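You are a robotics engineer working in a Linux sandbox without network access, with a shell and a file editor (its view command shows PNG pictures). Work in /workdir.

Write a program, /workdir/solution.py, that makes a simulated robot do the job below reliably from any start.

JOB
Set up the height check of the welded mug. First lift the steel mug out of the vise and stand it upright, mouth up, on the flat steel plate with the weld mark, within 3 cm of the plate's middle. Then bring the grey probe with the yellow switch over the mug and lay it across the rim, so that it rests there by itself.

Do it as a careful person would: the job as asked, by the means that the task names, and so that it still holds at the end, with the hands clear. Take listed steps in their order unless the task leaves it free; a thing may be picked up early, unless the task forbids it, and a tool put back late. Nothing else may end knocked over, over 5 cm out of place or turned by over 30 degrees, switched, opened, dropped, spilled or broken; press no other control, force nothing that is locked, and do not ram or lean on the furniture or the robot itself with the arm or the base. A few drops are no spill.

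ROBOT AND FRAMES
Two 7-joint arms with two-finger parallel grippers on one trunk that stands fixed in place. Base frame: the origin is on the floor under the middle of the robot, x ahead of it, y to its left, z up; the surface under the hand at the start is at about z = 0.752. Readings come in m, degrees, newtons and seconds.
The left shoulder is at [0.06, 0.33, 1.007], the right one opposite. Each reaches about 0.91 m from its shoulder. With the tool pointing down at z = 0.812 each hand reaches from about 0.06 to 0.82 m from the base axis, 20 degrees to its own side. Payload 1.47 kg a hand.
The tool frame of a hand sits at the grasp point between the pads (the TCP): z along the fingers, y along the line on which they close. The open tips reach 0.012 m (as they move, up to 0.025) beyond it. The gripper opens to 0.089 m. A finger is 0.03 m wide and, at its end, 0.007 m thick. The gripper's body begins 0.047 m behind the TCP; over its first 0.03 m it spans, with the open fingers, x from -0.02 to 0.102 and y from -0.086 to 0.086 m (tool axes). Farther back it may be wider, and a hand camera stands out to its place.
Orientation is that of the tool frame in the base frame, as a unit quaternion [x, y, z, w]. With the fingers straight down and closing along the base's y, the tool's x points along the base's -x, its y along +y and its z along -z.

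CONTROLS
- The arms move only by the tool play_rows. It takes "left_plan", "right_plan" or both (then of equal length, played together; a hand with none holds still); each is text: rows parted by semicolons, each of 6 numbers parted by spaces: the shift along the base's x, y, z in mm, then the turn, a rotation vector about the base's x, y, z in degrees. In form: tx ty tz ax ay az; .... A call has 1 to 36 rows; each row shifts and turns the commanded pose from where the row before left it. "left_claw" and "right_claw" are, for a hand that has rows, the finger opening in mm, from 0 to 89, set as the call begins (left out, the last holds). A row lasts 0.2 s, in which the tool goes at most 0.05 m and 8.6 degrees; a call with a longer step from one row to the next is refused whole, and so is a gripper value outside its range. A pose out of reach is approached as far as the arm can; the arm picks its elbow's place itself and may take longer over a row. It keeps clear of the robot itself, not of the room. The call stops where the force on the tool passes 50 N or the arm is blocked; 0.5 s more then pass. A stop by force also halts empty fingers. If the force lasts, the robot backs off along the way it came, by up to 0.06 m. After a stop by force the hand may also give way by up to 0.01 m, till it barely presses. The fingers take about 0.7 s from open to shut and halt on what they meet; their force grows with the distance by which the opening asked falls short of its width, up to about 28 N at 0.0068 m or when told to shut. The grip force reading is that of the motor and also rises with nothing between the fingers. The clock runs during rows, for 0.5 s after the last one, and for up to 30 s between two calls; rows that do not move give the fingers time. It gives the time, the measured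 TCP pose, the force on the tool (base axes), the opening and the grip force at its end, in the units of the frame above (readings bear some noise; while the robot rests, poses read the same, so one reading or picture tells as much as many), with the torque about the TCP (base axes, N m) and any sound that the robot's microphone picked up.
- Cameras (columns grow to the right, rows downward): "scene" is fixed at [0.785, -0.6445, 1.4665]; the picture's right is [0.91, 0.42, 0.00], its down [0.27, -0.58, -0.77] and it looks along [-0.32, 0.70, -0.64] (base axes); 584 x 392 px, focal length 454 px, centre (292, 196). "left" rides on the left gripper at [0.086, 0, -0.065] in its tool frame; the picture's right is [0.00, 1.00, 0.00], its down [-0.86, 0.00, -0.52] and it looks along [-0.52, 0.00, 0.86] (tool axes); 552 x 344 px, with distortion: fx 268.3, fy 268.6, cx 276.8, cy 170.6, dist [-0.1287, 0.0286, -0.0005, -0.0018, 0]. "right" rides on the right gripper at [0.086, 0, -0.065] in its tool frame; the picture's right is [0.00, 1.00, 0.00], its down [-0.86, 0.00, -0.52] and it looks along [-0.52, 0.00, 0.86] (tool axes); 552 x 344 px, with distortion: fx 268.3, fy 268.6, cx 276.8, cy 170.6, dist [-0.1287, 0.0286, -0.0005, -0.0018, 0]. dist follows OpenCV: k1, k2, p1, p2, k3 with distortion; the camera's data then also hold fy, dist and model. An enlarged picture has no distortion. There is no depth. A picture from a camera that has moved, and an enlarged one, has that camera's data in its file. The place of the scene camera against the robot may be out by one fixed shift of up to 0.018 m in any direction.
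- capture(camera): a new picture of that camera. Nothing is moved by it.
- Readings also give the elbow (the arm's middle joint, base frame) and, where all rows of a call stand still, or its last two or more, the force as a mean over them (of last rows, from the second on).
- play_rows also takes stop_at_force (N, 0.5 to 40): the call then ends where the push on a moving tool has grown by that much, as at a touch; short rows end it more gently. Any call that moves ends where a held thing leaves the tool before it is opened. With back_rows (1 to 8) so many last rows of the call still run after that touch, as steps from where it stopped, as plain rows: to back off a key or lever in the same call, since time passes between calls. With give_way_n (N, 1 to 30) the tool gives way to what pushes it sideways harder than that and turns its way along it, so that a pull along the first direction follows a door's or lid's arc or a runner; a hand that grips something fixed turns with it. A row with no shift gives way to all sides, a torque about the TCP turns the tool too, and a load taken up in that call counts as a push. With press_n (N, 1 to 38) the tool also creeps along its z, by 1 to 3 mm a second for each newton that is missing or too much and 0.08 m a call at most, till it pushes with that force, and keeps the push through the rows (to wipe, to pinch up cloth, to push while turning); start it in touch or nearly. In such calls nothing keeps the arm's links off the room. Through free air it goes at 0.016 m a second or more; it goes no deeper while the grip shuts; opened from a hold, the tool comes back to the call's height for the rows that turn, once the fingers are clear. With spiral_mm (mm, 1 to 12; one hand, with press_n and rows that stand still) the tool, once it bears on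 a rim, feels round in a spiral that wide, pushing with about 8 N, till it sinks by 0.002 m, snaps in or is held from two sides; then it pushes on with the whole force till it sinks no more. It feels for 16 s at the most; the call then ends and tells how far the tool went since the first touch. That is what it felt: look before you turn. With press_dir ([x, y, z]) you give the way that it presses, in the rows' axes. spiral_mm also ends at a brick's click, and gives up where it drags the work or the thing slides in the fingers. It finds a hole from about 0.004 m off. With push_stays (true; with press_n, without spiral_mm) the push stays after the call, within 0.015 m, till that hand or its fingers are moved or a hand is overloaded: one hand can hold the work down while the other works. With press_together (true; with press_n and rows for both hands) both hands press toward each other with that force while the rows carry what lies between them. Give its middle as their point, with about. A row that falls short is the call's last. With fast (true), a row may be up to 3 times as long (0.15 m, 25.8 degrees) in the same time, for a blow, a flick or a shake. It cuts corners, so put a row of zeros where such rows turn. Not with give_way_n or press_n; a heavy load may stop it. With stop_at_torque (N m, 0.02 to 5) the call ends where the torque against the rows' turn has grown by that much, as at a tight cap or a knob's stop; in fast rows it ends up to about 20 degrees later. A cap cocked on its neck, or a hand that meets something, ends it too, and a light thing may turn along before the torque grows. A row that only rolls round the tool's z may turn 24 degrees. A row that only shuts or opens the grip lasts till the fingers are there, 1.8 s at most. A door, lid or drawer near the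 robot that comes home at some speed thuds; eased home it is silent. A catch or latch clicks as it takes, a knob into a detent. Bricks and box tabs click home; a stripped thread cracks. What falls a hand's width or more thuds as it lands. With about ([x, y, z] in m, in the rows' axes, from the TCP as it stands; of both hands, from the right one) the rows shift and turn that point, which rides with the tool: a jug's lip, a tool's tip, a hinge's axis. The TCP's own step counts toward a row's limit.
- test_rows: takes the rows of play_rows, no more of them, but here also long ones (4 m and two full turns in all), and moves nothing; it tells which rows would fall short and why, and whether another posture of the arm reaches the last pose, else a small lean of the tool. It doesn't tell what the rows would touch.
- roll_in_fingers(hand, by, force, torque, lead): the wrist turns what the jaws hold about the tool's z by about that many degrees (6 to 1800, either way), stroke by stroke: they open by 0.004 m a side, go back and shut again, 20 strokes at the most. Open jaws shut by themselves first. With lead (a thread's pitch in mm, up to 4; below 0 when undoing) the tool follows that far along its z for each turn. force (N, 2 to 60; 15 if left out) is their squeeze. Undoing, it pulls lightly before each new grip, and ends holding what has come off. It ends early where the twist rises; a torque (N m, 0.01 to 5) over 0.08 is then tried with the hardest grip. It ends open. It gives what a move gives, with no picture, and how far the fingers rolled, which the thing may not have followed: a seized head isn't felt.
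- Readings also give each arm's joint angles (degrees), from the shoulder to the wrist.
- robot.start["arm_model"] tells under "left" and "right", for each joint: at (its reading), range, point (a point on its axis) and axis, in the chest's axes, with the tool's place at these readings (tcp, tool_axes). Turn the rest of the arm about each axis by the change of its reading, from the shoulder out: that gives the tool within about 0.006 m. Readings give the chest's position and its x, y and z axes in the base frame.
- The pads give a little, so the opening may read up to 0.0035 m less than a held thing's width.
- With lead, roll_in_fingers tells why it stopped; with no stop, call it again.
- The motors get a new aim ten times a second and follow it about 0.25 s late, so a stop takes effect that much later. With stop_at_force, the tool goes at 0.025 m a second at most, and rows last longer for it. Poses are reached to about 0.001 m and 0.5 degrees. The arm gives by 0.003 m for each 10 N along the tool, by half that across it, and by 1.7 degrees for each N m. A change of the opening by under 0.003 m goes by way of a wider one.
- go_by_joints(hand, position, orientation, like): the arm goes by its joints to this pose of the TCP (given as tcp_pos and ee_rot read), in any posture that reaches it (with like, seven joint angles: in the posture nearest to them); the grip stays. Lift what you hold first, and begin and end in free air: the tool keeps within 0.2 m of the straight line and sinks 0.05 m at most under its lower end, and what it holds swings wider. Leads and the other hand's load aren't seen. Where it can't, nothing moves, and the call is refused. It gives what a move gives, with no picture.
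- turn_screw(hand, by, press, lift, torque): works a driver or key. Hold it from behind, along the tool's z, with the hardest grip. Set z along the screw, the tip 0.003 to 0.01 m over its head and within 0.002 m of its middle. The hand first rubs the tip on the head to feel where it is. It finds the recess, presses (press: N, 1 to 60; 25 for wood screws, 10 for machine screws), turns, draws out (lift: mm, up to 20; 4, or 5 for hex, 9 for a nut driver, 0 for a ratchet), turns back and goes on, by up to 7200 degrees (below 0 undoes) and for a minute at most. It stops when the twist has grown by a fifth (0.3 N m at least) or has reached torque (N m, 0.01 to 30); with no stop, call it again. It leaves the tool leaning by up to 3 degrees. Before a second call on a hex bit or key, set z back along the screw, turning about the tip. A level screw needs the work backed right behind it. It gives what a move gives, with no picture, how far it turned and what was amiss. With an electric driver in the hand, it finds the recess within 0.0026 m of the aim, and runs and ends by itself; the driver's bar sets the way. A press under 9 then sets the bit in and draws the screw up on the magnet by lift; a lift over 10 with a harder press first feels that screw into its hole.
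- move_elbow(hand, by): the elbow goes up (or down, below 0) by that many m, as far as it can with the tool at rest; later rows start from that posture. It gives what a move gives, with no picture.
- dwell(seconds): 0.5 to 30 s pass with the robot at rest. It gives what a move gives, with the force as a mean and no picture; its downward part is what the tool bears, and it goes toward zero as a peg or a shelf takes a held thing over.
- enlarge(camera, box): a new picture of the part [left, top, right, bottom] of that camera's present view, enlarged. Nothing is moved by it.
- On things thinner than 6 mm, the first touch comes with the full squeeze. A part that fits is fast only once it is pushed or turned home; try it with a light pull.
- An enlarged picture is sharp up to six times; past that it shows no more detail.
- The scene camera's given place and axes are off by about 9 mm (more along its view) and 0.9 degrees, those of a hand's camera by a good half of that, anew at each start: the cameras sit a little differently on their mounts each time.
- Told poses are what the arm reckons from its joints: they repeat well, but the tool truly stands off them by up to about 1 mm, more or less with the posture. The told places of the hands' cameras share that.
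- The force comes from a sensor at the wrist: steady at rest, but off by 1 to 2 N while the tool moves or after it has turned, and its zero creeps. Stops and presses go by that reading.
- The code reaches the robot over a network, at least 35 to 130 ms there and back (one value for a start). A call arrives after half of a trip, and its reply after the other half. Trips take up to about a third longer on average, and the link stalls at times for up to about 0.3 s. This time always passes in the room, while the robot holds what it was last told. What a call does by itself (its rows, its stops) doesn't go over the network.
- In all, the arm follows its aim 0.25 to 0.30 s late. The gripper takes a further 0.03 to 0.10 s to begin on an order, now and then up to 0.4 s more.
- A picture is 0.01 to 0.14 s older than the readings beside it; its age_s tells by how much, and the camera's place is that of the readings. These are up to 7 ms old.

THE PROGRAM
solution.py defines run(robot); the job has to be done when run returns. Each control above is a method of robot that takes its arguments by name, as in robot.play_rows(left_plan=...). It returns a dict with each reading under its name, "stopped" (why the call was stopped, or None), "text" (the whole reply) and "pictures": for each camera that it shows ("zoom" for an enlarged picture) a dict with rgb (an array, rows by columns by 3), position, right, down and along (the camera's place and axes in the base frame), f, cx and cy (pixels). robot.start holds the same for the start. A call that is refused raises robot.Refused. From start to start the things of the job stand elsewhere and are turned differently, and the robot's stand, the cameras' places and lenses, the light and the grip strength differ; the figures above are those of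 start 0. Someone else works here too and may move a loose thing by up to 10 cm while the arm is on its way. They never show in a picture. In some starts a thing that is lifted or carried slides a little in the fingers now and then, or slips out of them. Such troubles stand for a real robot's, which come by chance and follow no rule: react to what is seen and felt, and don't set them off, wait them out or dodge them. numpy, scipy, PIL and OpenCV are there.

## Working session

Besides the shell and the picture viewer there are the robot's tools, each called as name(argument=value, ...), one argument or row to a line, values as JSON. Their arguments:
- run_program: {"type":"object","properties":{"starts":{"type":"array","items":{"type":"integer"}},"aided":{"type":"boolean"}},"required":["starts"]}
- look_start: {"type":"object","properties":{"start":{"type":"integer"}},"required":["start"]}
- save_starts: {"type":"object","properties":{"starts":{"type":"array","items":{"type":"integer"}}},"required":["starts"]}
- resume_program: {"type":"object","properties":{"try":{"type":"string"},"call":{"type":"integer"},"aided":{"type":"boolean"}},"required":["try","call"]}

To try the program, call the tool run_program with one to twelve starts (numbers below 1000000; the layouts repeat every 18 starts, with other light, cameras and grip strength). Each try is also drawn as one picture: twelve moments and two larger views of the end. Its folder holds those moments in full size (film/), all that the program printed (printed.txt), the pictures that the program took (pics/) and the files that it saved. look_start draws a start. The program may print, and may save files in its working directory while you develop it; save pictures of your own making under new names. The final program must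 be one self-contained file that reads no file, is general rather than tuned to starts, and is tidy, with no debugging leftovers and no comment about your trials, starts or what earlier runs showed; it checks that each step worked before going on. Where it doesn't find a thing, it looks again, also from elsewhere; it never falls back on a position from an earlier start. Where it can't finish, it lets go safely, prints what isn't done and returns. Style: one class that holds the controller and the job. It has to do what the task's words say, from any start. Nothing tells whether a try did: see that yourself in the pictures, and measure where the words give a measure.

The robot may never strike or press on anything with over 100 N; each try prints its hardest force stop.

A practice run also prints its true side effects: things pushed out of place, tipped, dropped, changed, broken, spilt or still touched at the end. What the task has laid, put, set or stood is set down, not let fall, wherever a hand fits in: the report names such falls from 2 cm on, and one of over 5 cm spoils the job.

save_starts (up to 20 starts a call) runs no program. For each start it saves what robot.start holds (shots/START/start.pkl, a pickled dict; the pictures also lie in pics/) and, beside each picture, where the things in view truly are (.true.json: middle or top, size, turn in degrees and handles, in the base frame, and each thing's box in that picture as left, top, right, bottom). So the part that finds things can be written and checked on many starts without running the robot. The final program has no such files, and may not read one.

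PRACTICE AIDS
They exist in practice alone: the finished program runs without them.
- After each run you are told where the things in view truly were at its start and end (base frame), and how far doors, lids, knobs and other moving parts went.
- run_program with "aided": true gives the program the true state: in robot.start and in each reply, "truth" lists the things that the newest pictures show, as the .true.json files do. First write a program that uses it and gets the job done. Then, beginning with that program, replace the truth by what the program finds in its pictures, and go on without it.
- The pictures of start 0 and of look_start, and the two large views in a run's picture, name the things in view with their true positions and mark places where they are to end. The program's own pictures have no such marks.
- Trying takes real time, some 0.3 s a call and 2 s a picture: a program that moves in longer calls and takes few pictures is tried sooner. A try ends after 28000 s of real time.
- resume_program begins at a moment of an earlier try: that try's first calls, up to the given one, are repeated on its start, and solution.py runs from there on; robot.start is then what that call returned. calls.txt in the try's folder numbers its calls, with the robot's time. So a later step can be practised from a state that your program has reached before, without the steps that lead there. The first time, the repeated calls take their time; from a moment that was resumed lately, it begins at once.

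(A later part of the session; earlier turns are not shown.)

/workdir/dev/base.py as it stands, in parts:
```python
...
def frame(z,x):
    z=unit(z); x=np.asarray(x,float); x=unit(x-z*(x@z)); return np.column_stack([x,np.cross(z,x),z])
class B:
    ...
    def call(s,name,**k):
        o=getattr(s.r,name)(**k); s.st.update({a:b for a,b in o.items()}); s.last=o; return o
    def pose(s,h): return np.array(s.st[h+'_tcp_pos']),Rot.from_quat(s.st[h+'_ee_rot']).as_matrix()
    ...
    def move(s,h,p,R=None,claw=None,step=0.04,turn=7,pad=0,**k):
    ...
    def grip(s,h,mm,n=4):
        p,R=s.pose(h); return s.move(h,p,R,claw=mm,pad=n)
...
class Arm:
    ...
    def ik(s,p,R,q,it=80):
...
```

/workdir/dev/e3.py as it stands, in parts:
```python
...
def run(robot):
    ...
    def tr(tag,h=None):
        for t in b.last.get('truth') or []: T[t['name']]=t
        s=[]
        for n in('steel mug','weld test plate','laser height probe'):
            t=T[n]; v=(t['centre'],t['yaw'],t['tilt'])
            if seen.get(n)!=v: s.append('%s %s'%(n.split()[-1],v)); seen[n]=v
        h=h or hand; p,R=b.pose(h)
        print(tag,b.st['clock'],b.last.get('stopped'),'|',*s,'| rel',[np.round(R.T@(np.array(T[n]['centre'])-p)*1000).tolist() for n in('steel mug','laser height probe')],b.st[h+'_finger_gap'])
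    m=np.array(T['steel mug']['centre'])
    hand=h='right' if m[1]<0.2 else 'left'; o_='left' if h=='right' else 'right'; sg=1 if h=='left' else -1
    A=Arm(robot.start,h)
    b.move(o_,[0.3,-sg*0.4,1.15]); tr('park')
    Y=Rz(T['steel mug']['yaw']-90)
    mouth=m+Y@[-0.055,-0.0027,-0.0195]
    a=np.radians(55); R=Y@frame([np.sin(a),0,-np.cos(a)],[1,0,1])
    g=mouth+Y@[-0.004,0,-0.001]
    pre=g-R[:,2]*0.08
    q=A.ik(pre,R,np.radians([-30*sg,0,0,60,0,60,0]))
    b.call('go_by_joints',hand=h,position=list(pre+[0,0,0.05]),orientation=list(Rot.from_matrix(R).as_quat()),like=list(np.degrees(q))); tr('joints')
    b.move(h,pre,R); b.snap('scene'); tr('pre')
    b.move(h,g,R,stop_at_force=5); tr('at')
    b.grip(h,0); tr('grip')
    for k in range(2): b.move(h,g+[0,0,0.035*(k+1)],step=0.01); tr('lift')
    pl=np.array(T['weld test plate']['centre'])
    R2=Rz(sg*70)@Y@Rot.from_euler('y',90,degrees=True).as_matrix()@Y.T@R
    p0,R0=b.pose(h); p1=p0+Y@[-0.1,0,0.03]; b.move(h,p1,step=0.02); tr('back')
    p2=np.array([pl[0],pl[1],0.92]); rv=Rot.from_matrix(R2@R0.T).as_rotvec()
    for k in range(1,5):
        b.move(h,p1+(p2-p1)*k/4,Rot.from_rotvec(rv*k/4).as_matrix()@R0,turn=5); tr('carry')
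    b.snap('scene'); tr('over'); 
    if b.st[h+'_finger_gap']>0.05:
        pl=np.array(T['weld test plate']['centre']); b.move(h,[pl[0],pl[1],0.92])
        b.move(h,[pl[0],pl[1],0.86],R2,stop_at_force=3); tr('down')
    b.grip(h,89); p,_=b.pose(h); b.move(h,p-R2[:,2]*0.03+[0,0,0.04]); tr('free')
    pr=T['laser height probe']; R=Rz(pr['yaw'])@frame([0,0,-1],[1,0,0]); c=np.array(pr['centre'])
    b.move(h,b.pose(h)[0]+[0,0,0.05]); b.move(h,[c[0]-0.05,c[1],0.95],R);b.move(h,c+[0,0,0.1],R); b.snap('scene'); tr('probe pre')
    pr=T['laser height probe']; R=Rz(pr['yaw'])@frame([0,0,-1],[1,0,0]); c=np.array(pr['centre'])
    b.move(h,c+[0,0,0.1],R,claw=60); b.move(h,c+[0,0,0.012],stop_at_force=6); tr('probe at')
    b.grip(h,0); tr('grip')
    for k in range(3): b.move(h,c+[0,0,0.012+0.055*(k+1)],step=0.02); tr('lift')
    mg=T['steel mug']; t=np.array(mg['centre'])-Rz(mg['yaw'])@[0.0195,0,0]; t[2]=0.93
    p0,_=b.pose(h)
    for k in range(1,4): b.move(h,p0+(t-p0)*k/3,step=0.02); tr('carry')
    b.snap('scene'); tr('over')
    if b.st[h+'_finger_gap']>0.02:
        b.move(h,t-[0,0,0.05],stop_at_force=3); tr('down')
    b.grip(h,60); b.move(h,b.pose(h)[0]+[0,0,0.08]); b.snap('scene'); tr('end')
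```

run_program(
  starts=[20,21,23,24,25,27],
  aided=true,
)

```text
start 20: the program ran to its end; ended at 53 s after 35 calls; force stops 0; side effects: none; picture: runs/005_start20/film.png
truly, at the start (base frame, m): steel mug middle [0.786, -0.089, 0.856], turned 90.0 degrees; weld test plate middle [0.516, 0.005, 0.758], turned 57.0 degrees; laser height probe middle [0.746, 0.07, 0.767], turned 0.0 degrees; probe switch middle [0.69, 0.07, 0.789], turned to 0.0 degrees (shut 0.0, open 60.0); CLEAR key middle [0.686, 0.401, 0.812], slid to -0.0 (shut 0.0, open 0.002); GAS key middle [0.703, 0.379, 0.812], slid to -0.0 (shut 0.0, open 0.002); HOLD key middle [0.721, 0.356, 0.812], slid to -0.0 (shut 0.0, open 0.002); RUN key middle [0.738, 0.334, 0.812], slid to -0.0 (shut 0.0, open 0.002); pendant enabling button middle [0.755, 0.245, 0.796], slid to -0.0 (shut 0.0, open 0.003); DEL key middle [0.726, 0.397, 0.812], slid to -0.0 (shut 0.0, open 0.002); clear spatter guard middle [0.722, -0.319, 0.787], turned -96.0 degrees; REC key middle [0.744, 0.374, 0.812], slid to -0.0 (shut 0.0, open 0.002)
truly, at the end (base frame, m): steel mug middle [0.522, -0.01, 0.819], turned -62.0 degrees; weld test plate middle [0.516, 0.005, 0.758], turned 57.0 degrees; laser height probe middle [0.746, 0.07, 0.767], turned 0.0 degrees; probe switch middle [0.69, 0.07, 0.789], turned to 0.0 degrees (shut 0.0, open 60.0); vise jaw middle [0.795, -0.155, 0.822], slid to 0.0 (shut -0.07, open 0.036); machine vise middle [0.795, -0.149, 0.798], turned -90.0 degrees; pendant enabling button middle [0.755, 0.245, 0.796], slid to -0.0 (shut 0.0, open 0.003); pendant stop button middle [0.81, 0.221, 0.836], slid to 0.0 (shut 0.0, open 0.006); RUN key middle [0.738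, 0.334, 0.812], slid to -0.0 (shut 0.0, open 0.002); clear spatter guard middle [0.722, -0.319, 0.787], turned -96.0 degrees
truly, parts that move: probe switch turns from 0 (shut) to 60 (open) degrees: 0 at the start, 0 to 0 on the way, 0 at the end; CLEAR key slides from 0 (shut) to 2 (open) mm: -0 at the start, -0 to -0 on the way, -0 at the end; GAS key slides from 0 (shut) to 2 (open) mm: -0 at the start, -0 to -0 on the way, -0 at the end; HOLD key slides from 0 (shut) to 2 (open) mm: -0 at the start, -0 to -0 on the way, -0 at the end; RUN key slides from 0 (shut) to 2 (open) mm: -0 at the start, -0 to -0 on the way, -0 at the end; pendant enabling button slides from 0 (shut) to 3 (open) mm: -0 at the start, -0 to -0 on the way, -0 at the end; DEL key slides from 0 (shut) to 2 (open) mm: -0 at the start, -0 to -0 on the way, -0 at the end; REC key slides from 0 (shut) to 2 (open) mm: -0 at the start, -0 to -0 on the way, -0 at the end

start 21: the program ran to its end; ended at 55 s after 35 calls; force stops 0; side effects: none; picture: runs/005_start21/film.png
truly, at the start (base frame, m): steel mug middle [0.786, -0.139, 0.856], turned 90.0 degrees; weld test plate middle [0.537, -0.081, 0.758], turned 131.0 degrees; laser height probe middle [0.746, 0.02, 0.767], turned 0.0 degrees
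truly, at the end (base frame, m): steel mug middle [0.532, -0.057, 0.819], turned -60.0 degrees; weld test plate middle [0.537, -0.081, 0.758], turned 131.0 degrees; laser height probe middle [0.746, 0.02, 0.767], turned 0.0 degrees; probe switch middle [0.69, 0.02, 0.789], turned to 0.0 degrees (shut 0.0, open 60.0); vise jaw middle [0.795, -0.205, 0.822], slid to 0.0 (shut -0.07, open 0.036); machine vise middle [0.795, -0.199, 0.798], turned -90.0 degrees; pendant enabling button middle [0.755, 0.195, 0.796], slid to -0.0 (shut 0.0, open 0.003); pendant stop button middle [0.81, 0.171, 0.836], slid to 0.0 (shut 0.0, open 0.006); RUN key middle [0.738, 0.284, 0.812], slid to -0.0 (shut 0.0, open 0.002); clear spatter guard middle [0.722, -0.369, 0.787], turned -96.0 degrees; HOLD key middle [0.721, 0.306, 0.812], slid to -0.0 (shut 0.0, open 0.002)
truly, parts that move: vise jaw slides from -70 (shut) to 36 (open) mm: 0 at the start, 0 to 0 on the way, 0 at the end; probe switch turns from 0 (shut) to 60 (open) degrees: 0 at the start, 0 to 0 on the way, 0 at the end; vise screw turns from 0 (shut) to 360 (open) degrees: 0 at the start, 0 to 0 on the way, 0 at the end; pendant stop button slides from 0 (shut) to 6 (open) mm: 0 at the start, 0 to 0 on the way, 0 at the end; pendant enabling button slides from 0 (shut) to 3 (open) mm: -0 at the start, -0 to -0 on the way, -0 at the end; RUN key slides from 0 (shut) to 2 (open) mm: -0 at the start, -0 to -0 on the way, -0 at the end; pendant mode switch turns from 0 (shut) to 60 (open) degrees: 0 at the start, 0 to 0 on the way, 0 at the end; SPEED key slides from 0 (shut) to 2 (open) mm: -0 at the start, -0 to -0 on the way, -0 at the end

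start 23: the program ran to its end; ended at 57 s after 36 calls; force stops 0; side effects: none; picture: runs/005_start23/film.png
truly, at the start (base frame, m): steel mug middle [0.654, 0.528, 0.856], turned 135.0 degrees; weld test plate middle [0.479, 0.247, 0.758], turned -45.0 degrees; laser height probe middle [0.513, 0.612, 0.767], turned 45.0 degrees; probe switch middle [0.474, 0.573, 0.789], turned to 0.0 degrees (shut 0.0, open 60.0); pendant stop button middle [0.452, 0.765, 0.836], slid to 0.0 (shut 0.0, open 0.006); pendant enabling button middle [0.396, 0.742, 0.796], slid to -0.0 (shut 0.0, open 0.003)
truly, at the end (base frame, m): steel mug middle [0.469, 0.265, 0.819], turned 122.0 degrees; weld test plate middle [0.479, 0.247, 0.758], turned -45.0 degrees; laser height probe middle [0.479, 0.248, 0.889], turned 45.0 degrees; probe switch middle [0.44, 0.209, 0.911], turned to 0.0 degrees (shut 0.0, open 60.0); clear spatter guard middle [0.771, 0.32, 0.787], turned -51.0 degrees; vise jaw middle [0.707, 0.488, 0.822], slid to 0.0 (shut -0.07, open 0.036); machine vise middle [0.703, 0.492, 0.798], turned -45.0 degrees; vise screw middle [0.833, 0.362, 0.821], turned to 0.0 degrees (shut 0.0, open 360.0)
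truly, parts that move: probe switch turns from 0 (shut) to 60 (open) degrees: 0 at the start, 0 to 0 on the way, 0 at the end; pendant stop button slides from 0 (shut) to 6 (open) mm: 0 at the start, 0 to 0 on the way, 0 at the end; pendant enabling button slides from 0 (shut) to 3 (open) mm: -0 at the start, -0 to -0 on the way, -0 at the end; vise jaw slides from -70 (shut) to 36 (open) mm: 0 at the start, 0 to 0 on the way, 0 at the end; vise screw turns from 0 (shut) to 360 (open) degrees: 0 at the start, 0 to 0 on the way, 0 at the end; RUN key slides from 0 (shut) to 2 (open) mm: -0 at the start, -0 to -0 on the way, -0 at the end; pendant mode switch turns from 0 (shut) to 60 (open) degrees: 0 at the start, 0 to 0 on the way, 0 at the end; SPEED key slides from 0 (shut) to 2 (open) mm: -0 at the start, -0 to -0 on the way, -0 at the end

start 24: the program ran to its end; ended at 56 s after 35 calls; force stops 0; side effects: none; picture: runs/005_start24/film.png
truly, at the start (base frame, m): steel mug middle [0.786, -0.139, 0.856], turned 90.0 degrees; weld test plate middle [0.47, -0.276, 0.758], turned -103.0 degrees; laser height probe middle [0.746, 0.02, 0.767], turned 0.0 degrees
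truly, at the end (base frame, m): steel mug middle [0.479, -0.294, 0.819], turned -62.0 degrees; weld test plate middle [0.47, -0.276, 0.758], turned -103.0 degrees; laser height probe middle [0.746, 0.02, 0.767], turned 0.0 degrees; clear spatter guard middle [0.722, -0.369, 0.787], turned -96.0 degrees; vise jaw middle [0.795, -0.205, 0.822], slid to 0.0 (shut -0.07, open 0.036); vise screw middle [0.795, -0.383, 0.821], turned to 0.0 degrees (shut 0.0, open 360.0); machine vise middle [0.795, -0.199, 0.798], turned -90.0 degrees; probe switch middle [0.69, 0.02, 0.789], turned to 0.0 degrees (shut 0.0, open 60.0)
truly, parts that move: vise jaw slides from -70 (shut) to 36 (open) mm: 0 at the start, 0 to 0 on the way, 0 at the end; probe switch turns from 0 (shut) to 60 (open) degrees: 0 at the start, 0 to 0 on the way, 0 at the end; vise screw turns from 0 (shut) to 360 (open) degrees: 0 at the start, 0 to 0 on the way, 0 at the end; pendant stop button slides from 0 (shut) to 6 (open) mm: 0 at the start, 0 to 0 on the way, 0 at the end; pendant enabling button slides from 0 (shut) to 3 (open) mm: -0 at the start, -0 to -0 on the way, -0 at the end; RUN key slides from 0 (shut) to 2 (open) mm: -0 at the start, -0 to -0 on the way, -0 at the end; pendant mode switch turns from 0 (shut) to 60 (open) degrees: 0 at the start, 0 to 0 on the way, 0 at the end; SPEED key slides from 0 (shut) to 2 (open) mm: -0 at the start, -0 to -0 on the way, -0 at the end

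start 25: the program ran to its end; ended at 56 s after 35 calls; force stops 0; side effects: none; picture: runs/005_start25/film.png
truly, at the start (base frame, m): steel mug middle [0.686, 0.011, 0.856], turned 90.0 degrees; weld test plate middle [0.45, -0.216, 0.758], turned 155.0 degrees; laser height probe middle [0.646, 0.17, 0.767], turned 0.0 degrees; clear spatter guard middle [0.622, -0.219, 0.787], turned -96.0 degrees; probe switch middle [0.59, 0.17, 0.789], turned to 0.0 degrees (shut 0.0, open 60.0); vise screw middle [0.695, -0.233, 0.821], turned to 0.0 degrees (shut 0.0, open 360.0); vise jaw middle [0.695, -0.055, 0.822], slid to 0.0 (shut -0.07, open 0.036)
truly, at the end (base frame, m): steel mug middle [0.46, -0.235, 0.819], turned -62.0 degrees; weld test plate middle [0.45, -0.216, 0.758], turned 155.0 degrees; laser height probe middle [0.646, 0.17, 0.767], turned 0.0 degrees; clear spatter guard middle [0.622, -0.219, 0.787], turned -96.0 degrees; vise screw middle [0.695, -0.233, 0.821], turned to 0.0 degrees (shut 0.0, open 360.0); vise jaw middle [0.695, -0.055, 0.822], slid to 0.0 (shut -0.07, open 0.036); machine vise middle [0.695, -0.049, 0.798], turned -90.0 degrees
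truly, parts that move: probe switch turns from 0 (shut) to 60 (open) degrees: 0 at the start, 0 to 0 on the way, 0 at the end; vise screw turns from 0 (shut) to 360 (open) degrees: 0 at the start, 0 to 0 on the way, 0 at the end; vise jaw slides from -70 (shut) to 36 (open) mm: 0 at the start, 0 to 0 on the way, 0 at the end; pendant stop button slides from 0 (shut) to 6 (open) mm: 0 at the start, 0 to 0 on the way, 0 at the end; pendant enabling button slides from 0 (shut) to 3 (open) mm: -0 at the start, -0 to -0 on the way, -0 at the end; RUN key slides from 0 (shut) to 2 (open) mm: -0 at the start, -0 to -0 on the way, -0 at the end; pendant mode switch turns from 0 (shut) to 60 (open) degrees: 0 at the start, 0 to 0 on the way, 0 at the end; SPEED key slides from 0 (shut) to 2 (open) mm: -0 at the start, -0 to -0 on the way, -0 at the end

start 27: the program ran to its end; ended at 59 s after 36 calls; force stops 0; side effects: none; picture: runs/005_start27/film.png
truly, at the start (base frame, m): steel mug middle [0.686, -0.089, 0.856], turned 90.0 degrees; weld test plate middle [0.412, 0.035, 0.758], turned 41.0 degrees; laser height probe middle [0.646, 0.07, 0.767], turned 0.0 degrees; probe switch middle [0.59, 0.07, 0.789], turned to 0.0 degrees (shut 0.0, open 60.0); pendant enabling button middle [0.655, 0.245, 0.796], slid to -0.0 (shut 0.0, open 0.003); pendant stop button middle [0.71, 0.221, 0.836], slid to 0.0 (shut 0.0, open 0.006); RUN key middle [0.638, 0.334, 0.812], slid to -0.0 (shut 0.0, open 0.002); HOLD key middle [0.621, 0.356, 0.812], slid to -0.0 (shut 0.0, open 0.002); GAS key middle [0.603, 0.379, 0.812], slid to -0.0 (shut 0.0, open 0.002); CLEAR key middle [0.586, 0.401, 0.812], slid to -0.0 (shut 0.0, open 0.002); SPEED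 key middle [0.661, 0.352, 0.812], slid to -0.0 (shut 0.0, open 0.002); REC key middle [0.644, 0.374, 0.812], slid to -0.0 (shut 0.0, open 0.002); DEL key middle [0.626, 0.397, 0.812], slid to -0.0 (shut 0.0, open 0.002); HOME key middle [0.609, 0.419, 0.812], slid to -0.0 (shut 0.0, open 0.002); RESET key middle [0.684, 0.37, 0.812], slid to -0.0 (shut 0.0, open 0.002); X plus key middle [0.667, 0.392, 0.812], slid to -0.0 (shut 0.0, open 0.002)
truly, at the end (base frame, m): steel mug middle [0.422, 0.016, 0.819], turned -62.0 degrees; weld test plate middle [0.412, 0.035, 0.758], turned 41.0 degrees; laser height probe middle [0.413, 0.034, 0.889], turned 0.0 degrees; probe switch middle [0.357, 0.034, 0.911], turned to 0.0 degrees (shut 0.0, open 60.0); pendant enabling button middle [0.655, 0.245, 0.796], slid to -0.0 (shut 0.0, open 0.003); vise jaw middle [0.695, -0.155, 0.822], slid to 0.0 (shut -0.07, open 0.036); pendant stop button middle [0.71, 0.221, 0.836], slid to 0.0 (shut 0.0, open 0.006); machine vise middle [0.695, -0.149, 0.798], turned -90.0 degrees; RUN key middle [0.638, 0.334, 0.812], slid to -0.0 (shut 0.0, open 0.002); HOLD key middle [0.621, 0.356, 0.812], slid to -0.0 (shut 0.0, open 0.002); GAS key middle [0.603, 0.379, 0.812], slid to -0.0 (shut 0.0, open 0.002); SPEED key middle [0.661, 0.352, 0.812], slid to -0.0 (shut 0.0, open 0.002); CLEAR key middle [0.586, 0.401, 0.812], slid to -0.0 (shut 0.0, open 0.002); REC key middle [0.644, 0.374, 0.812], slid to -0.0 (shut 0.0, open 0.002)
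truly, parts that move: probe switch turns from 0 (shut) to 60 (open) degrees: 0 at the start, 0 to 0 on the way, 0 at the end; pendant enabling button slides from 0 (shut) to 3 (open) mm: -0 at the start, -0 to -0 on the way, -0 at the end; pendant stop button slides from 0 (shut) to 6 (open) mm: 0 at the start, 0 to 0 on the way, 0 at the end; RUN key slides from 0 (shut) to 2 (open) mm: -0 at the start, -0 to -0 on the way, -0 at the end; HOLD key slides from 0 (shut) to 2 (open) mm: -0 at the start, -0 to -0 on the way, -0 at the end; GAS key slides from 0 (shut) to 2 (open) mm: -0 at the start, -0 to -0 on the way, -0 at the end; CLEAR key slides from 0 (shut) to 2 (open) mm: -0 at the start, -0 to -0 on the way, -0 at the end; SPEED key slides from 0 (shut) to 2 (open) mm: -0 at the start, -0 to -0 on the way, -0 at the end
```

```bash
cd /workdir; for s in 21; do echo == $s; grep -v " -> " runs/005_start$s/long.txt | cut -c1-210; done; for s in 20 21 23 24 25 27; do echo == $s; grep -B1 -E "^probe at" runs/005_start$s/long.txt | head -1| cut -c1-200;  grep -E "^(grip|over)" runs/005_start$s/long.txt | sed 's/|.*| rel//' | cut -c1-200; done
```

```text
== 21
park 2.2 None | mug ([0.786, -0.139, 0.856], 90.0, 90) plate ([0.537, -0.081, 0.758], 131.0, 0) probe ([0.746, 0.02, 0.767], 0.0, 0) | rel [[-400.0, 118.0, 252.0], [-360.0, 277.0, 341.0]] 0.0888
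joints 7.9 None | | rel [[10.0, -2.0, 145.0], [-86.0, -161.0, 164.0]] 0.0888
pre 8.9 None | | rel [[49.0, -3.0, 117.0], [-46.0, -162.0, 136.0]] 0.0888
at 12.8 None | | rel [[51.0, -4.0, 36.0], [-45.0, -163.0, 53.0]] 0.0888
grip 14.8 None | | rel [[51.0, -3.0, 36.0], [-45.0, -162.0, 55.0]] 0.0692
lift 17.1 None | mug ([0.792, -0.139, 0.873], 18.0, 66) | rel [[39.0, -3.0, 51.0], [-74.0, -162.0, 74.0]] 0.0692
lift 19.3 None | mug ([0.792, -0.139, 0.908], 18.0, 66) | rel [[39.0, -3.0, 51.0], [-103.0, -162.0, 94.0]] 0.0692
back 21.9 None | mug ([0.692, -0.139, 0.938], 17.0, 66) | rel [[39.0, -3.0, 51.0], [-69.0, -162.0, 193.0]] 0.0692
carry 23.7 None | mug ([0.666, -0.138, 0.912], -16.0, 46) | rel [[40.0, -3.0, 52.0], [-30.0, -146.0, 216.0]] 0.0692
carry 26.4 None | mug ([0.628, -0.127, 0.885], -33.0, 25) | rel [[39.0, -2.0, 52.0], [23.0, -155.0, 213.0]] 0.0692
carry 28.2 None | mug ([0.585, -0.109, 0.866], -46.0, 11) | rel [[39.0, -2.0, 52.0], [63.0, -186.0, 186.0]] 0.0692
carry 30.0 None | mug ([0.54, -0.083, 0.855], -62.0, 24) | rel [[39.0, -2.0, 52.0], [67.0, -231.0, 138.0]] 0.0692
over 30.0 None | | rel [[39.0, -2.0, 52.0], [67.0, -231.0, 138.0]] 0.0692
STOP stopped in row 2 (right hand): the force on the tool changed by as much as was asked; the commanded pose now lies on the row's line, as far along as the tool got
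down 33.2 stopped in row 2 (right hand): the force on the tool changed by as much as was asked; the commanded pose now lies on the row's line, as far along as the tool got | mug ([0.539, -0.082, 0.819], -62.0, 
free 36.1 None | mug ([0.532, -0.057, 0.819], -60.0, 0) | rel [[42.0, -4.0, 130.0], [72.0, -232.0, 173.0]] 0.0888
probe pre 40.8 None | | rel [[-88.0, 92.0, 148.0], [102.0, -39.0, 184.0]] 0.0888
probe at 43.0 None | | rel [[-95.0, 92.0, 135.0], [96.0, -37.0, 171.0]] 0.06
grip 45.0 None | | rel [[-95.0, 92.0, 135.0], [97.0, -37.0, 171.0]] 0.0
lift 45.8 None | | rel [[-97.0, 93.0, 132.0], [95.0, -36.0, 168.0]] 0.0
lift 46.6 None | | rel [[-97.0, 93.0, 130.0], [94.0, -36.0, 166.0]] 0.0
lift 47.5 None | | rel [[-98.0, 93.0, 130.0], [94.0, -36.0, 166.0]] 0.0
carry 48.7 None | | rel [[-56.0, 69.0, 122.0], [136.0, -60.0, 158.0]] 0.0
carry 49.9 None | | rel [[-13.0, 45.0, 114.0], [177.0, -85.0, 151.0]] 0.0
carry 51.2 None | | rel [[28.0, 21.0, 106.0], [218.0, -109.0, 143.0]] 0.0
over 51.2 None | | rel [[28.0, 21.0, 106.0], [218.0, -109.0, 143.0]] 0.0
end 54.5 None | | rel [[39.0, 27.0, 187.0], [229.0, -103.0, 223.0]] 0.06
== 20
right -> [0.746 0.07  0.779] err [-109.7  -29.6  172.9] rot 0.2 F [0.1, -0.2, 0.1] T [0.02, 0.0, 0.01] gap 0.0601 0.0 q [20.8, 65.3, 37.9, 22.4, -20.9, 98.0, 60.9] t 41.0 []
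grip 15.0 None  [[51.0, -2.0, 37.0], [-44.0, -161.0, 55.0]] 0.0692
over 27.6 None  [[50.0, -2.0, 40.0], [103.0, -238.0, 115.0]] 0.0692
grip 43.1 None  [[-54.0, 106.0, 138.0], [125.0, -56.0, 168.0]] 0.0
over 49.6 None  [[38.0, 22.0, 104.0], [216.0, -141.0, 134.0]] 0.0
== 21
right -> [0.746 0.02  0.779] err [-83.3 -27.8 167.3] rot 0.2 F [0.0, 0.1, -0.2] T [0.01, 0.0, 0.01] gap 0.06 0.1 q [16.9, 62.7, 34.3, 27.5, -21.6, 96.1, 48.4] t 43.0 []
grip 14.8 None  [[51.0, -3.0, 36.0], [-45.0, -162.0, 55.0]] 0.0692
over 30.0 None  [[39.0, -2.0, 52.0], [67.0, -231.0, 138.0]] 0.0692
grip 45.0 None  [[-95.0, 92.0, 135.0], [97.0, -37.0, 171.0]] 0.0
over 51.2 None  [[28.0, 21.0, 106.0], [218.0, -109.0, 143.0]] 0.0
== 23
left -> [0.513 0.612 0.779] err [-0.4 -0.4  0.5] rot 0.1 F [-0.1, -0.1, 0.1] T [0.02, -0.02, 0.0] gap 0.0601 0.1 q [-43.6, 27.9, 12.4, 113.5, -9.6, 39.4, 19.7] t 41.1 []
grip 12.4 None  [[51.0, -3.0, 38.0], [-45.0, -162.0, 55.0]] 0.0692
over 24.3 None  [[51.0, -2.0, 37.0], [347.0, 185.0, -57.0]] 0.0692
grip 42.9 None  [[-275.0, 214.0, -41.0], [1.0, 0.0, 13.0]] 0.04
over 52.3 None  [[5.0, -19.0, 111.0], [0.0, -0.0, 13.0]] 0.04
== 24
right -> [0.746 0.02  0.779] err [-71.9 -33.7 162. ] rot 0.2 F [0.0, 0.3, -0.1] T [-0.05, -0.01, 0.0] gap 0.0601 0.0 q [18.9, 62.3, 28.7, 27.8, -21.6, 94.1, 39.1] t 41.5 []
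grip 15.3 None  [[51.0, -1.0, 38.0], [-44.0, -160.0, 57.0]] 0.0692
over 27.7 None  [[51.0, -3.0, 37.0], [-63.0, -360.0, 231.0]] 0.0692
grip 43.7 None  [[-151.0, 307.0, 120.0], [77.0, -36.0, 171.0]] 0.0
over 52.2 None  [[17.0, 20.0, 110.0], [244.0, -324.0, 160.0]] 0.0
== 25
right -> [0.646 0.17  0.779] err [-59.4 -40.4 157.4] rot 0.2 F [-0.3, -0.1, 0.1] T [0.01, -0.05, 0.0] gap 0.0601 0.2 q [35.8, 65.6, 21.7, 21.2, -16.1, 94.6, 50.3] t 41.8 []
grip 15.6 None  [[52.0, -1.0, 38.0], [-44.0, -160.0, 58.0]] 0.0692
over 27.8 None  [[52.0, -2.0, 37.0], [-156.0, -315.0, 295.0]] 0.0692
grip 43.9 None  [[-79.0, 381.0, 106.0], [63.0, -40.0, 168.0]] 0.0
over 52.6 None  [[16.0, 21.0, 110.0], [158.0, -400.0, 172.0]] 0.0
== 27
right -> [0.646 0.07  0.779] err [ 1.  -0.2  0.3] rot 0.3 F [-0.1, 0.2, 0.0] T [-0.04, -0.01, -0.01] gap 0.06 0.0 q [18.0, 71.5, 42.3, 45.0, -41.5, 74.3, 47.6] t 43.7 []
grip 14.1 None  [[51.0, -2.0, 37.0], [-46.0, -161.0, 55.0]] 0.0692
over 26.3 None  [[51.0, -3.0, 36.0], [126.0, -232.0, 99.0]] 0.0692
grip 45.7 None  [[-225.0, 53.0, -39.0], [-2.0, -0.0, 12.0]] 0.0399
over 53.8 None  [[9.0, 18.0, 111.0], [-1.0, -0.0, 15.0]] 0.0399
```

```bash
cd /workdir; python3 - <<'E'
s=open('dev/e3.py').read()
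s=s.replace("""    a=np.radians(55); R=Y@frame([np.sin(a),0,-np.cos(a)],[1,0,1])
    g=mouth+Y@[-0.004,0,-0.001]
""","""    a=np.radians(55); X=Rot.from_euler('x',-8,degrees=True).as_matrix(); R=Y@X@frame([np.sin(a),0,-np.cos(a)],[1,0,1])
    g=mouth+Y@X@[0.042,0,0.065]
""")
s=s.replace("b.move(h,pre,R); b.snap","b.move(h,pre,R,claw=45); b.snap")
s=s.replace("p2=np.array([pl[0],pl[1],0.92])","off=R2@R.T@(g-mouth-Y@[0.11,0,0]); p2=np.array([pl[0],pl[1],0.81])+off")
s=s.replace("""b.st[h+'_finger_gap']>0.05:
        pl=np.array(T['weld test plate']['centre']); b.move(h,[pl[0],pl[1],0.92])
        b.move(h,[pl[0],pl[1],0.86],R2""","""b.st[h+'_finger_gap']>0.005:
        pl=np.array(T['weld test plate']['centre']); b.move(h,off+[pl[0],pl[1],0.81])
        b.move(h,off+[pl[0],pl[1],0.755],R2""")
s=s.replace("b.grip(h,89); p,_=b.pose(h); b.move(h,p-R2[:,2]*0.03+[0,0,0.04]); tr('free')","""b.grip(h,45); p,_=b.pose(h); b.move(h,p-R2[:,2]*0.06); tr('free'); b.move(h,p-R2[:,2]*0.06+[0,0,0.08])
    if h=='right': b.move(h,[0.3,-0.4,1.1])
    hand=h='left'; A=Arm(robot.start,h)""")
s=s.replace("frame([0,0,-1],[1,0,0])","frame([0.36,0,-1],[1,0,0])")
s=s.replace("b.move(h,b.pose(h)[0]+[0,0,0.05]); b.move(h,[c[0]-0.05,c[1],0.95],R);","""q=A.ik(c+[-0.05,0,0.2],R,np.radians([-20,0,0,60,0,60,0])); b.call('go_by_joints',hand=h,position=list(c+[-0.05,0,0.2]),orientation=list(Rot.from_matrix(R).as_quat()),like=list(np.degrees(q)));""")
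s=s.replace("c+[0,0,0.1],R","c+[-0.03,0,0.1],R").replace("0.012]","0.013]").replace("c+[0,0,0.012+0.055*(k+1)]","c+[-0.02*(k+1),0,0.013+0.055*(k+1)]")
s=s.replace("for n in('steel mug','laser height probe')]","for n in(('steel mug',) if not seen.get('pr') else ('laser height probe',))]").replace("    hand=h='left';","    seen['pr']=1; hand=h='left';").replace("b.last.get('stopped')","(b.last.get('stopped') or '')[:90]")
open('dev/e4.py','w').write(s)
E
cat dev/base.py dev/e4.py > solution.py
cat > dev/rel.py <<'E'
import sys,re,glob
for f in sorted(glob.glob(sys.argv[1]+'/long.txt')):
    print('==',f); last=None
    for l in open(f):
        if ' -> ' in l:
            e=re.search(r'err \[(.*?)\]',l).group(1).split()
            if max(abs(float(x)) for x in e[:2])>4: print('   SHORT',l[:70])
            continue
        if l.startswith('STOP'):
            if 'as much as was asked' not in l: print('   ',l[:200].strip())
            continue
        tag=l.split()[0]; m=re.search(r'rel \[\[(.*?)\]\] (\S+)',l)
        rel=[float(x) for x in m.group(1).split(',')]; mid=l.split('|')[1]
        if tag=='grip': last=rel
        if tag in('lift','back','carry','over','down'):
            if max(abs(a-b) for a,b in zip(rel,last))>2.5: print('  slide',tag,l.split()[1],last,'->',rel,m.group(2),mid)
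            last=rel
        elif tag not in('park','grip') and mid.strip(): print('  ',tag,mid)
E
```

```text
(no output)
```

run_program(
  starts=[21,22,26,28,29,30,31,32],
  aided=true,
)

```text
start 21: the program ran to its end; ended at 62 s after 37 calls; force stops 0; side effects: none; picture: runs/006_start21/film.png
truly, at the start (base frame, m): steel mug middle [0.786, -0.139, 0.856], turned 90.0 degrees; weld test plate middle [0.537, -0.081, 0.758], turned 131.0 degrees; laser height probe middle [0.746, 0.02, 0.767], turned 0.0 degrees
truly, at the end (base frame, m): steel mug middle [0.459, -0.177, 0.78], turned -146.0 degrees; weld test plate middle [0.537, -0.081, 0.758], turned 131.0 degrees; laser height probe middle [0.635, -0.054, 0.767], turned -44.0 degrees; probe switch middle [0.595, -0.016, 0.789], turned to 0.0 degrees (shut 0.0, open 60.0); vise jaw middle [0.795, -0.205, 0.822], slid to -0.0 (shut -0.07, open 0.036); machine vise middle [0.795, -0.199, 0.798], turned -90.0 degrees; clear spatter guard middle [0.722, -0.369, 0.787], turned -96.0 degrees; vise screw middle [0.795, -0.383, 0.821], turned to -0.0 degrees (shut 0.0, open 360.0); pendant stop button middle [0.81, 0.171, 0.836], slid to 0.0 (shut 0.0, open 0.006); pendant enabling button middle [0.755, 0.195, 0.796], slid to -0.0 (shut 0.0, open 0.003)
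truly, parts that move: vise jaw slides from -70 (shut) to 36 (open) mm: 0 at the start, 0 to 0 on the way, -0 at the end; probe switch turns from 0 (shut) to 60 (open) degrees: 0 at the start, 0 to 0 on the way, 0 at the end; vise screw turns from 0 (shut) to 360 (open) degrees: 0 at the start, 0 to 0 on the way, -0 at the end; pendant stop button slides from 0 (shut) to 6 (open) mm: 0 at the start, 0 to 0 on the way, 0 at the end; pendant enabling button slides from 0 (shut) to 3 (open) mm: -0 at the start, -0 to -0 on the way, -0 at the end; pendant mode switch turns from 0 (shut) to 60 (open) degrees: 0 at the start, 0 to 0 on the way, 0 at the end; RUN key slides from 0 (shut) to 2 (open) mm: -0 at the start, -0 to -0 on the way, -0 at the end; SPEED key slides from 0 (shut) to 2 (open) mm: -0 at the start, -0 to -0 on the way, -0 at the end

start 22: the program ran to its end; ended at 64 s after 37 calls; force stops 0; side effects: none; picture: runs/006_start22/film.png
truly, at the start (base frame, m): steel mug middle [0.786, -0.089, 0.856], turned 90.0 degrees; weld test plate middle [0.482, 0.003, 0.758], turned 13.0 degrees; laser height probe middle [0.746, 0.07, 0.767], turned 0.0 degrees
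truly, at the end (base frame, m): steel mug middle [0.214, -0.229, 0.028], turned 98.0 degrees; weld test plate middle [0.482, 0.003, 0.758], turned 13.0 degrees; laser height probe middle [0.519, 0.037, 0.779], turned -32.0 degrees; probe switch middle [0.472, 0.067, 0.801], turned to 0.6 degrees (shut 0.0, open 60.0); vise jaw middle [0.795, -0.155, 0.822], slid to 0.0 (shut -0.07, open 0.036); machine vise middle [0.795, -0.149, 0.798], turned -90.0 degrees; pendant enabling button middle [0.755, 0.245, 0.796], slid to -0.0 (shut 0.0, open 0.003); pendant stop button middle [0.81, 0.221, 0.836], slid to 0.0 (shut 0.0, open 0.006); clear spatter guard middle [0.722, -0.319, 0.787], turned -96.0 degrees; RUN key middle [0.738, 0.334, 0.812], slid to -0.0 (shut 0.0, open 0.002)
truly, parts that move: vise jaw slides from -70 (shut) to 36 (open) mm: 0 at the start, 0 to 0 on the way, 0 at the end; probe switch turns from 0 (shut) to 60 (open) degrees: 0 at the start, 0 to 0.6 on the way, 0.6 at the end; vise screw turns from 0 (shut) to 360 (open) degrees: 0 at the start, 0 to 0 on the way, 0 at the end; pendant stop button slides from 0 (shut) to 6 (open) mm: 0 at the start, 0 to 0 on the way, 0 at the end; pendant enabling button slides from 0 (shut) to 3 (open) mm: -0 at the start, -0 to -0 on the way, -0 at the end; pendant mode switch turns from 0 (shut) to 60 (open) degrees: 0 at the start, 0 to 0 on the way, 0 at the end; RUN key slides from 0 (shut) to 2 (open) mm: -0 at the start, -0 to -0 on the way, -0 at the end; SPEED key slides from 0 (shut) to 2 (open) mm: -0 at the start, -0 to -0 on the way, -0 at the end

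start 26: the program ran to its end; ended at 62 s after 36 calls; force stops 0; side effects: none; picture: runs/006_start26/film.png
truly, at the start (base frame, m): steel mug middle [0.736, -0.139, 0.856], turned 90.0 degrees; weld test plate middle [0.481, -0.149, 0.758], turned 161.0 degrees; laser height probe middle [0.696, 0.02, 0.767], turned 0.0 degrees; probe switch middle [0.64, 0.02, 0.789], turned to 0.0 degrees (shut 0.0, open 60.0); pendant enabling button middle [0.705, 0.195, 0.796], slid to -0.0 (shut 0.0, open 0.003); HOLD key middle [0.671, 0.306, 0.812], slid to -0.0 (shut 0.0, open 0.002); GAS key middle [0.653, 0.329, 0.812], slid to -0.0 (shut 0.0, open 0.002); RUN key middle [0.688, 0.284, 0.812], slid to -0.0 (shut 0.0, open 0.002); CLEAR key middle [0.636, 0.351, 0.812], slid to -0.0 (shut 0.0, open 0.002); pendant stop button middle [0.76, 0.171, 0.836], slid to 0.0 (shut 0.0, open 0.006); REC key middle [0.694, 0.324, 0.812], slid to -0.0 (shut 0.0, open 0.002); DEL key middle [0.676, 0.347, 0.812], slid to -0.0 (shut 0.0, open 0.002); SPEED key middle [0.711, 0.302, 0.812], slid to -0.0 (shut 0.0, open 0.002); HOME key middle [0.659, 0.369, 0.812], slid to -0.0 (shut 0.0, open 0.002); X plus key middle [0.717, 0.342, 0.812], slid to -0.0 (shut 0.0, open 0.002); Y plus key middle [0.699, 0.364, 0.812], slid to -0.0 (shut 0.0, open 0.002)
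truly, at the end (base frame, m): steel mug middle [0.526, -0.185, 0.814], turned -165.0 degrees; weld test plate middle [0.481, -0.149, 0.758], turned 161.0 degrees; laser height probe middle [0.684, 0.014, 0.767], turned 2.0 degrees; vise jaw middle [0.745, -0.205, 0.822], slid to 0.0 (shut -0.07, open 0.036); machine vise middle [0.745, -0.199, 0.798], turned -90.0 degrees; probe switch middle [0.629, 0.011, 0.789], turned to 0.0 degrees (shut 0.0, open 60.0); clear spatter guard middle [0.672, -0.369, 0.787], turned -96.0 degrees; vise screw middle [0.745, -0.383, 0.821], turned to 0.0 degrees (shut 0.0, open 360.0); pendant stop button middle [0.76, 0.171, 0.836], slid to 0.0 (shut 0.0, open 0.006)
truly, parts that move: probe switch turns from 0 (shut) to 60 (open) degrees: 0 at the start, 0 to 0 on the way, 0 at the end; pendant enabling button slides from 0 (shut) to 3 (open) mm: -0 at the start, -0 to -0 on the way, -0 at the end; HOLD key slides from 0 (shut) to 2 (open) mm: -0 at the start, -0 to -0 on the way, -0 at the end; GAS key slides from 0 (shut) to 2 (open) mm: -0 at the start, -0 to -0 on the way, -0 at the end; RUN key slides from 0 (shut) to 2 (open) mm: -0 at the start, -0 to -0 on the way, -0 at the end; CLEAR key slides from 0 (shut) to 2 (open) mm: -0 at the start, -0 to -0 on the way, -0 at the end; pendant stop button slides from 0 (shut) to 6 (open) mm: 0 at the start, 0 to 0 on the way, 0 at the end; REC key slides from 0 (shut) to 2 (open) mm: -0 at the start, -0 to -0 on the way, -0 at the end

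start 28: the program ran to its end; ended at 63 s after 37 calls; force stops 0; side effects: none; picture: runs/006_start28/film.png
truly, at the start (base frame, m): steel mug middle [0.786, -0.089, 0.856], turned 90.0 degrees; weld test plate middle [0.477, 0.077, 0.758], turned -54.0 degrees; laser height probe middle [0.746, 0.07, 0.767], turned 0.0 degrees
truly, at the end (base frame, m): steel mug middle [0.353, -0.119, 0.028], turned -107.0 degrees; weld test plate middle [0.477, 0.077, 0.758], turned -54.0 degrees; laser height probe middle [0.549, 0.122, 0.767], turned -48.0 degrees; probe switch middle [0.512, 0.163, 0.789], turned to 0.0 degrees (shut 0.0, open 60.0); pendant enabling button middle [0.755, 0.245, 0.796], slid to -0.0 (shut 0.0, open 0.003); pendant stop button middle [0.81, 0.221, 0.836], slid to 0.0 (shut 0.0, open 0.006); vise jaw middle [0.795, -0.155, 0.822], slid to 0.0 (shut -0.07, open 0.036); machine vise middle [0.795, -0.149, 0.798], turned -90.0 degrees; RUN key middle [0.738, 0.334, 0.812], slid to -0.0 (shut 0.0, open 0.002); HOLD key middle [0.721, 0.356, 0.812], slid to -0.0 (shut 0.0, open 0.002); GAS key middle [0.703, 0.379, 0.812], slid to -0.0 (shut 0.0, open 0.002); SPEED key middle [0.761, 0.352, 0.812], slid to -0.0 (shut 0.0, open 0.002); CLEAR key middle [0.686, 0.401, 0.812], slid to -0.0 (shut 0.0, open 0.002); REC key middle [0.744, 0.374, 0.812], slid to -0.0 (shut 0.0, open 0.002); DEL key middle [0.726, 0.397, 0.812], slid to -0.0 (shut 0.0, open 0.002); teach pendant middle [0.756, 0.388, 0.785], turned -142.0 degrees
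truly, parts that move: vise jaw slides from -70 (shut) to 36 (open) mm: 0 at the start, 0 to 0 on the way, 0 at the end; probe switch turns from 0 (shut) to 60 (open) degrees: 0 at the start, 0 to 0 on the way, 0 at the end; vise screw turns from 0 (shut) to 360 (open) degrees: 0 at the start, 0 to 0 on the way, 0 at the end; pendant stop button slides from 0 (shut) to 6 (open) mm: 0 at the start, 0 to 0 on the way, 0 at the end; pendant enabling button slides from 0 (shut) to 3 (open) mm: -0 at the start, -0 to -0 on the way, -0 at the end; pendant mode switch turns from 0 (shut) to 60 (open) degrees: 0 at the start, 0 to 0 on the way, 0 at the end; RUN key slides from 0 (shut) to 2 (open) mm: -0 at the start, -0 to -0 on the way, -0 at the end; SPEED key slides from 0 (shut) to 2 (open) mm: -0 at the start, -0 to -0 on the way, -0 at the end

start 29: the program ran to its end; ended at 65 s after 37 calls; force stops 0; side effects: none; picture: runs/006_start29/film.png
truly, at the start (base frame, m): steel mug middle [0.786, -0.039, 0.856], turned 90.0 degrees; weld test plate middle [0.543, -0.033, 0.758], turned -106.0 degrees; laser height probe middle [0.746, 0.12, 0.767], turned 0.0 degrees; clear spatter guard middle [0.722, -0.269, 0.787], turned -96.0 degrees; vise jaw middle [0.795, -0.105, 0.822], slid to 0.0 (shut -0.07, open 0.036); probe switch middle [0.69, 0.12, 0.789], turned to 0.0 degrees (shut 0.0, open 60.0)
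truly, at the end (base frame, m): steel mug middle [0.7, -0.002, 0.779], turned 24.0 degrees; weld test plate middle [0.543, -0.033, 0.758], turned -106.0 degrees; laser height probe middle [0.677, -0.092, 0.772], turned -37.0 degrees; vise jaw middle [0.795, -0.105, 0.822], slid to 0.0 (shut -0.07, open 0.036); probe switch middle [0.619, -0.076, 0.772], turned to 0.0 degrees (shut 0.0, open 60.0); machine vise middle [0.795, -0.099, 0.798], turned -90.0 degrees; clear spatter guard middle [0.722, -0.269, 0.787], turned -96.0 degrees; vise screw middle [0.795, -0.283, 0.821], turned to 0.0 degrees (shut 0.0, open 360.0); pendant stop button middle [0.81, 0.271, 0.836], slid to 0.0 (shut 0.0, open 0.006); pendant enabling button middle [0.755, 0.295, 0.796], slid to -0.0 (shut 0.0, open 0.003); RUN key middle [0.738, 0.384, 0.812], slid to -0.0 (shut 0.0, open 0.002); pendant mode switch middle [0.901, 0.338, 0.826], turned to 0.0 degrees (shut 0.0, open 60.0); HOLD key middle [0.721, 0.406, 0.812], slid to -0.0 (shut 0.0, open 0.002); SPEED key middle [0.761, 0.402, 0.812], slid to -0.0 (shut 0.0, open 0.002)
truly, parts that move: vise jaw slides from -70 (shut) to 36 (open) mm: 0 at the start, 0 to 0 on the way, 0 at the end; probe switch turns from 0 (shut) to 60 (open) degrees: 0 at the start, 0 to 0 on the way, 0 at the end; vise screw turns from 0 (shut) to 360 (open) degrees: 0 at the start, 0 to 0 on the way, 0 at the end; pendant stop button slides from 0 (shut) to 6 (open) mm: 0 at the start, 0 to 0 on the way, 0 at the end; pendant enabling button slides from 0 (shut) to 3 (open) mm: -0 at the start, -0 to -0 on the way, -0 at the end; pendant mode switch turns from 0 (shut) to 60 (open) degrees: 0 at the start, 0 to 0 on the way, 0 at the end; RUN key slides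 from 0 (shut) to 2 (open) mm: -0 at the start, -0 to -0 on the way, -0 at the end; SPEED key slides from 0 (shut) to 2 (open) mm: -0 at the start, -0 to -0 on the way, -0 at the end

start 30: the program ran to its end; ended at 65 s after 37 calls; force stops 0; side effects: none; picture: runs/006_start30/film.png
truly, at the start (base frame, m): steel mug middle [0.786, -0.089, 0.856], turned 90.0 degrees; weld test plate middle [0.494, -0.211, 0.758], turned 134.0 degrees; laser height probe middle [0.746, 0.07, 0.767], turned 0.0 degrees; probe switch middle [0.69, 0.07, 0.789], turned to 0.0 degrees (shut 0.0, open 60.0)
truly, at the end (base frame, m): steel mug middle [0.499, -0.226, 0.819], turned -61.0 degrees; weld test plate middle [0.494, -0.211, 0.758], turned 134.0 degrees; laser height probe middle [0.489, -0.21, 0.889], turned 0.0 degrees; probe switch middle [0.433, -0.21, 0.911], turned to 0.0 degrees (shut 0.0, open 60.0); clear spatter guard middle [0.722, -0.319, 0.787], turned -96.0 degrees; vise jaw middle [0.795, -0.155, 0.822], slid to 0.0 (shut -0.07, open 0.036); vise screw middle [0.795, -0.333, 0.821], turned to 0.0 degrees (shut 0.0, open 360.0); machine vise middle [0.795, -0.149, 0.798], turned -90.0 degrees
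truly, parts that move: probe switch turns from 0 (shut) to 60 (open) degrees: 0 at the start, 0 to 0 on the way, 0 at the end; vise jaw slides from -70 (shut) to 36 (open) mm: 0 at the start, 0 to 0 on the way, 0 at the end; vise screw turns from 0 (shut) to 360 (open) degrees: 0 at the start, 0 to 0 on the way, 0 at the end; pendant stop button slides from 0 (shut) to 6 (open) mm: 0 at the start, 0 to 0 on the way, 0 at the end; pendant enabling button slides from 0 (shut) to 3 (open) mm: -0 at the start, -0 to -0 on the way, -0 at the end; pendant mode switch turns from 0 (shut) to 60 (open) degrees: 0 at the start, 0 to 0 on the way, 0 at the end; RUN key slides from 0 (shut) to 2 (open) mm: -0 at the start, -0 to -0 on the way, -0 at the end; SPEED key slides from 0 (shut) to 2 (open) mm: -0 at the start, -0 to -0 on the way, -0 at the end

start 31: the program ran to its end; ended at 63 s after 37 calls; force stops 0; side effects: none; picture: runs/006_start31/film.png
truly, at the start (base frame, m): steel mug middle [0.786, -0.039, 0.856], turned 90.0 degrees; weld test plate middle [0.487, -0.251, 0.758], turned -145.0 degrees; laser height probe middle [0.746, 0.12, 0.767], turned 0.0 degrees
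truly, at the end (base frame, m): steel mug middle [-0.543, -0.758, 0.028], turned 142.0 degrees; weld test plate middle [0.487, -0.251, 0.758], turned -145.0 degrees; laser height probe middle [0.539, -0.236, 0.779], turned -19.0 degrees; probe switch middle [0.486, -0.218, 0.801], turned to 0.0 degrees (shut 0.0, open 60.0); clear spatter guard middle [0.722, -0.269, 0.787], turned -96.0 degrees; vise screw middle [0.795, -0.283, 0.821], turned to 0.0 degrees (shut 0.0, open 360.0); vise jaw middle [0.795, -0.105, 0.822], slid to 0.0 (shut -0.07, open 0.036); machine vise middle [0.795, -0.099, 0.798], turned -90.0 degrees
truly, parts that move: vise jaw slides from -70 (shut) to 36 (open) mm: 0 at the start, 0 to 0 on the way, 0 at the end; probe switch turns from 0 (shut) to 60 (open) degrees: 0 at the start, 0 to 0 on the way, 0 at the end; vise screw turns from 0 (shut) to 360 (open) degrees: 0 at the start, 0 to 0 on the way, 0 at the end; pendant stop button slides from 0 (shut) to 6 (open) mm: 0 at the start, 0 to 0 on the way, 0 at the end; pendant enabling button slides from 0 (shut) to 3 (open) mm: -0 at the start, -0 to -0 on the way, -0 at the end; pendant mode switch turns from 0 (shut) to 60 (open) degrees: 0 at the start, 0 to 0 on the way, 0 at the end; RUN key slides from 0 (shut) to 2 (open) mm: -0 at the start, -0 to -0 on the way, -0 at the end; SPEED key slides from 0 (shut) to 2 (open) mm: -0 at the start, -0 to -0 on the way, -0 at the end

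start 32: the program ran to its end; ended at 66 s after 37 calls; force stops 0; side effects: none; picture: runs/006_start32/film.png
truly, at the start (base frame, m): steel mug middle [0.736, 0.061, 0.856], turned 90.0 degrees; weld test plate middle [0.526, -0.176, 0.758], turned 111.0 degrees; laser height probe middle [0.696, 0.22, 0.767], turned 0.0 degrees; clear spatter guard middle [0.672, -0.169, 0.787], turned -96.0 degrees
truly, at the end (base frame, m): steel mug middle [0.551, -0.225, 0.819], turned -67.0 degrees; weld test plate middle [0.526, -0.176, 0.758], turned 111.0 degrees; laser height probe middle [0.543, -0.207, 0.889], turned 0.0 degrees; probe switch middle [0.487, -0.207, 0.911], turned to 0.0 degrees (shut 0.0, open 60.0); clear spatter guard middle [0.672, -0.169, 0.787], turned -96.0 degrees; vise screw middle [0.745, -0.183, 0.821], turned to 0.0 degrees (shut 0.0, open 360.0); vise jaw middle [0.745, -0.005, 0.822], slid to 0.0 (shut -0.07, open 0.036); machine vise middle [0.745, 0.001, 0.798], turned -90.0 degrees
truly, parts that move: vise jaw slides from -70 (shut) to 36 (open) mm: 0 at the start, 0 to 0 on the way, 0 at the end; probe switch turns from 0 (shut) to 60 (open) degrees: 0 at the start, 0 to 0 on the way, 0 at the end; vise screw turns from 0 (shut) to 360 (open) degrees: 0 at the start, 0 to 0 on the way, 0 at the end; pendant stop button slides from 0 (shut) to 6 (open) mm: 0 at the start, 0 to 0 on the way, 0 at the end; pendant enabling button slides from 0 (shut) to 3 (open) mm: -0 at the start, -0 to -0 on the way, -0 at the end; pendant mode switch turns from 0 (shut) to 60 (open) degrees: 0 at the start, 0 to 0 on the way, 0 at the end; RUN key slides from 0 (shut) to 2 (open) mm: -0 at the start, -0 to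 -0 on the way, -0 at the end; SPEED key slides from 0 (shut) to 2 (open) mm: -0 at the start, -0 to -0 on the way, -0 at the end
```

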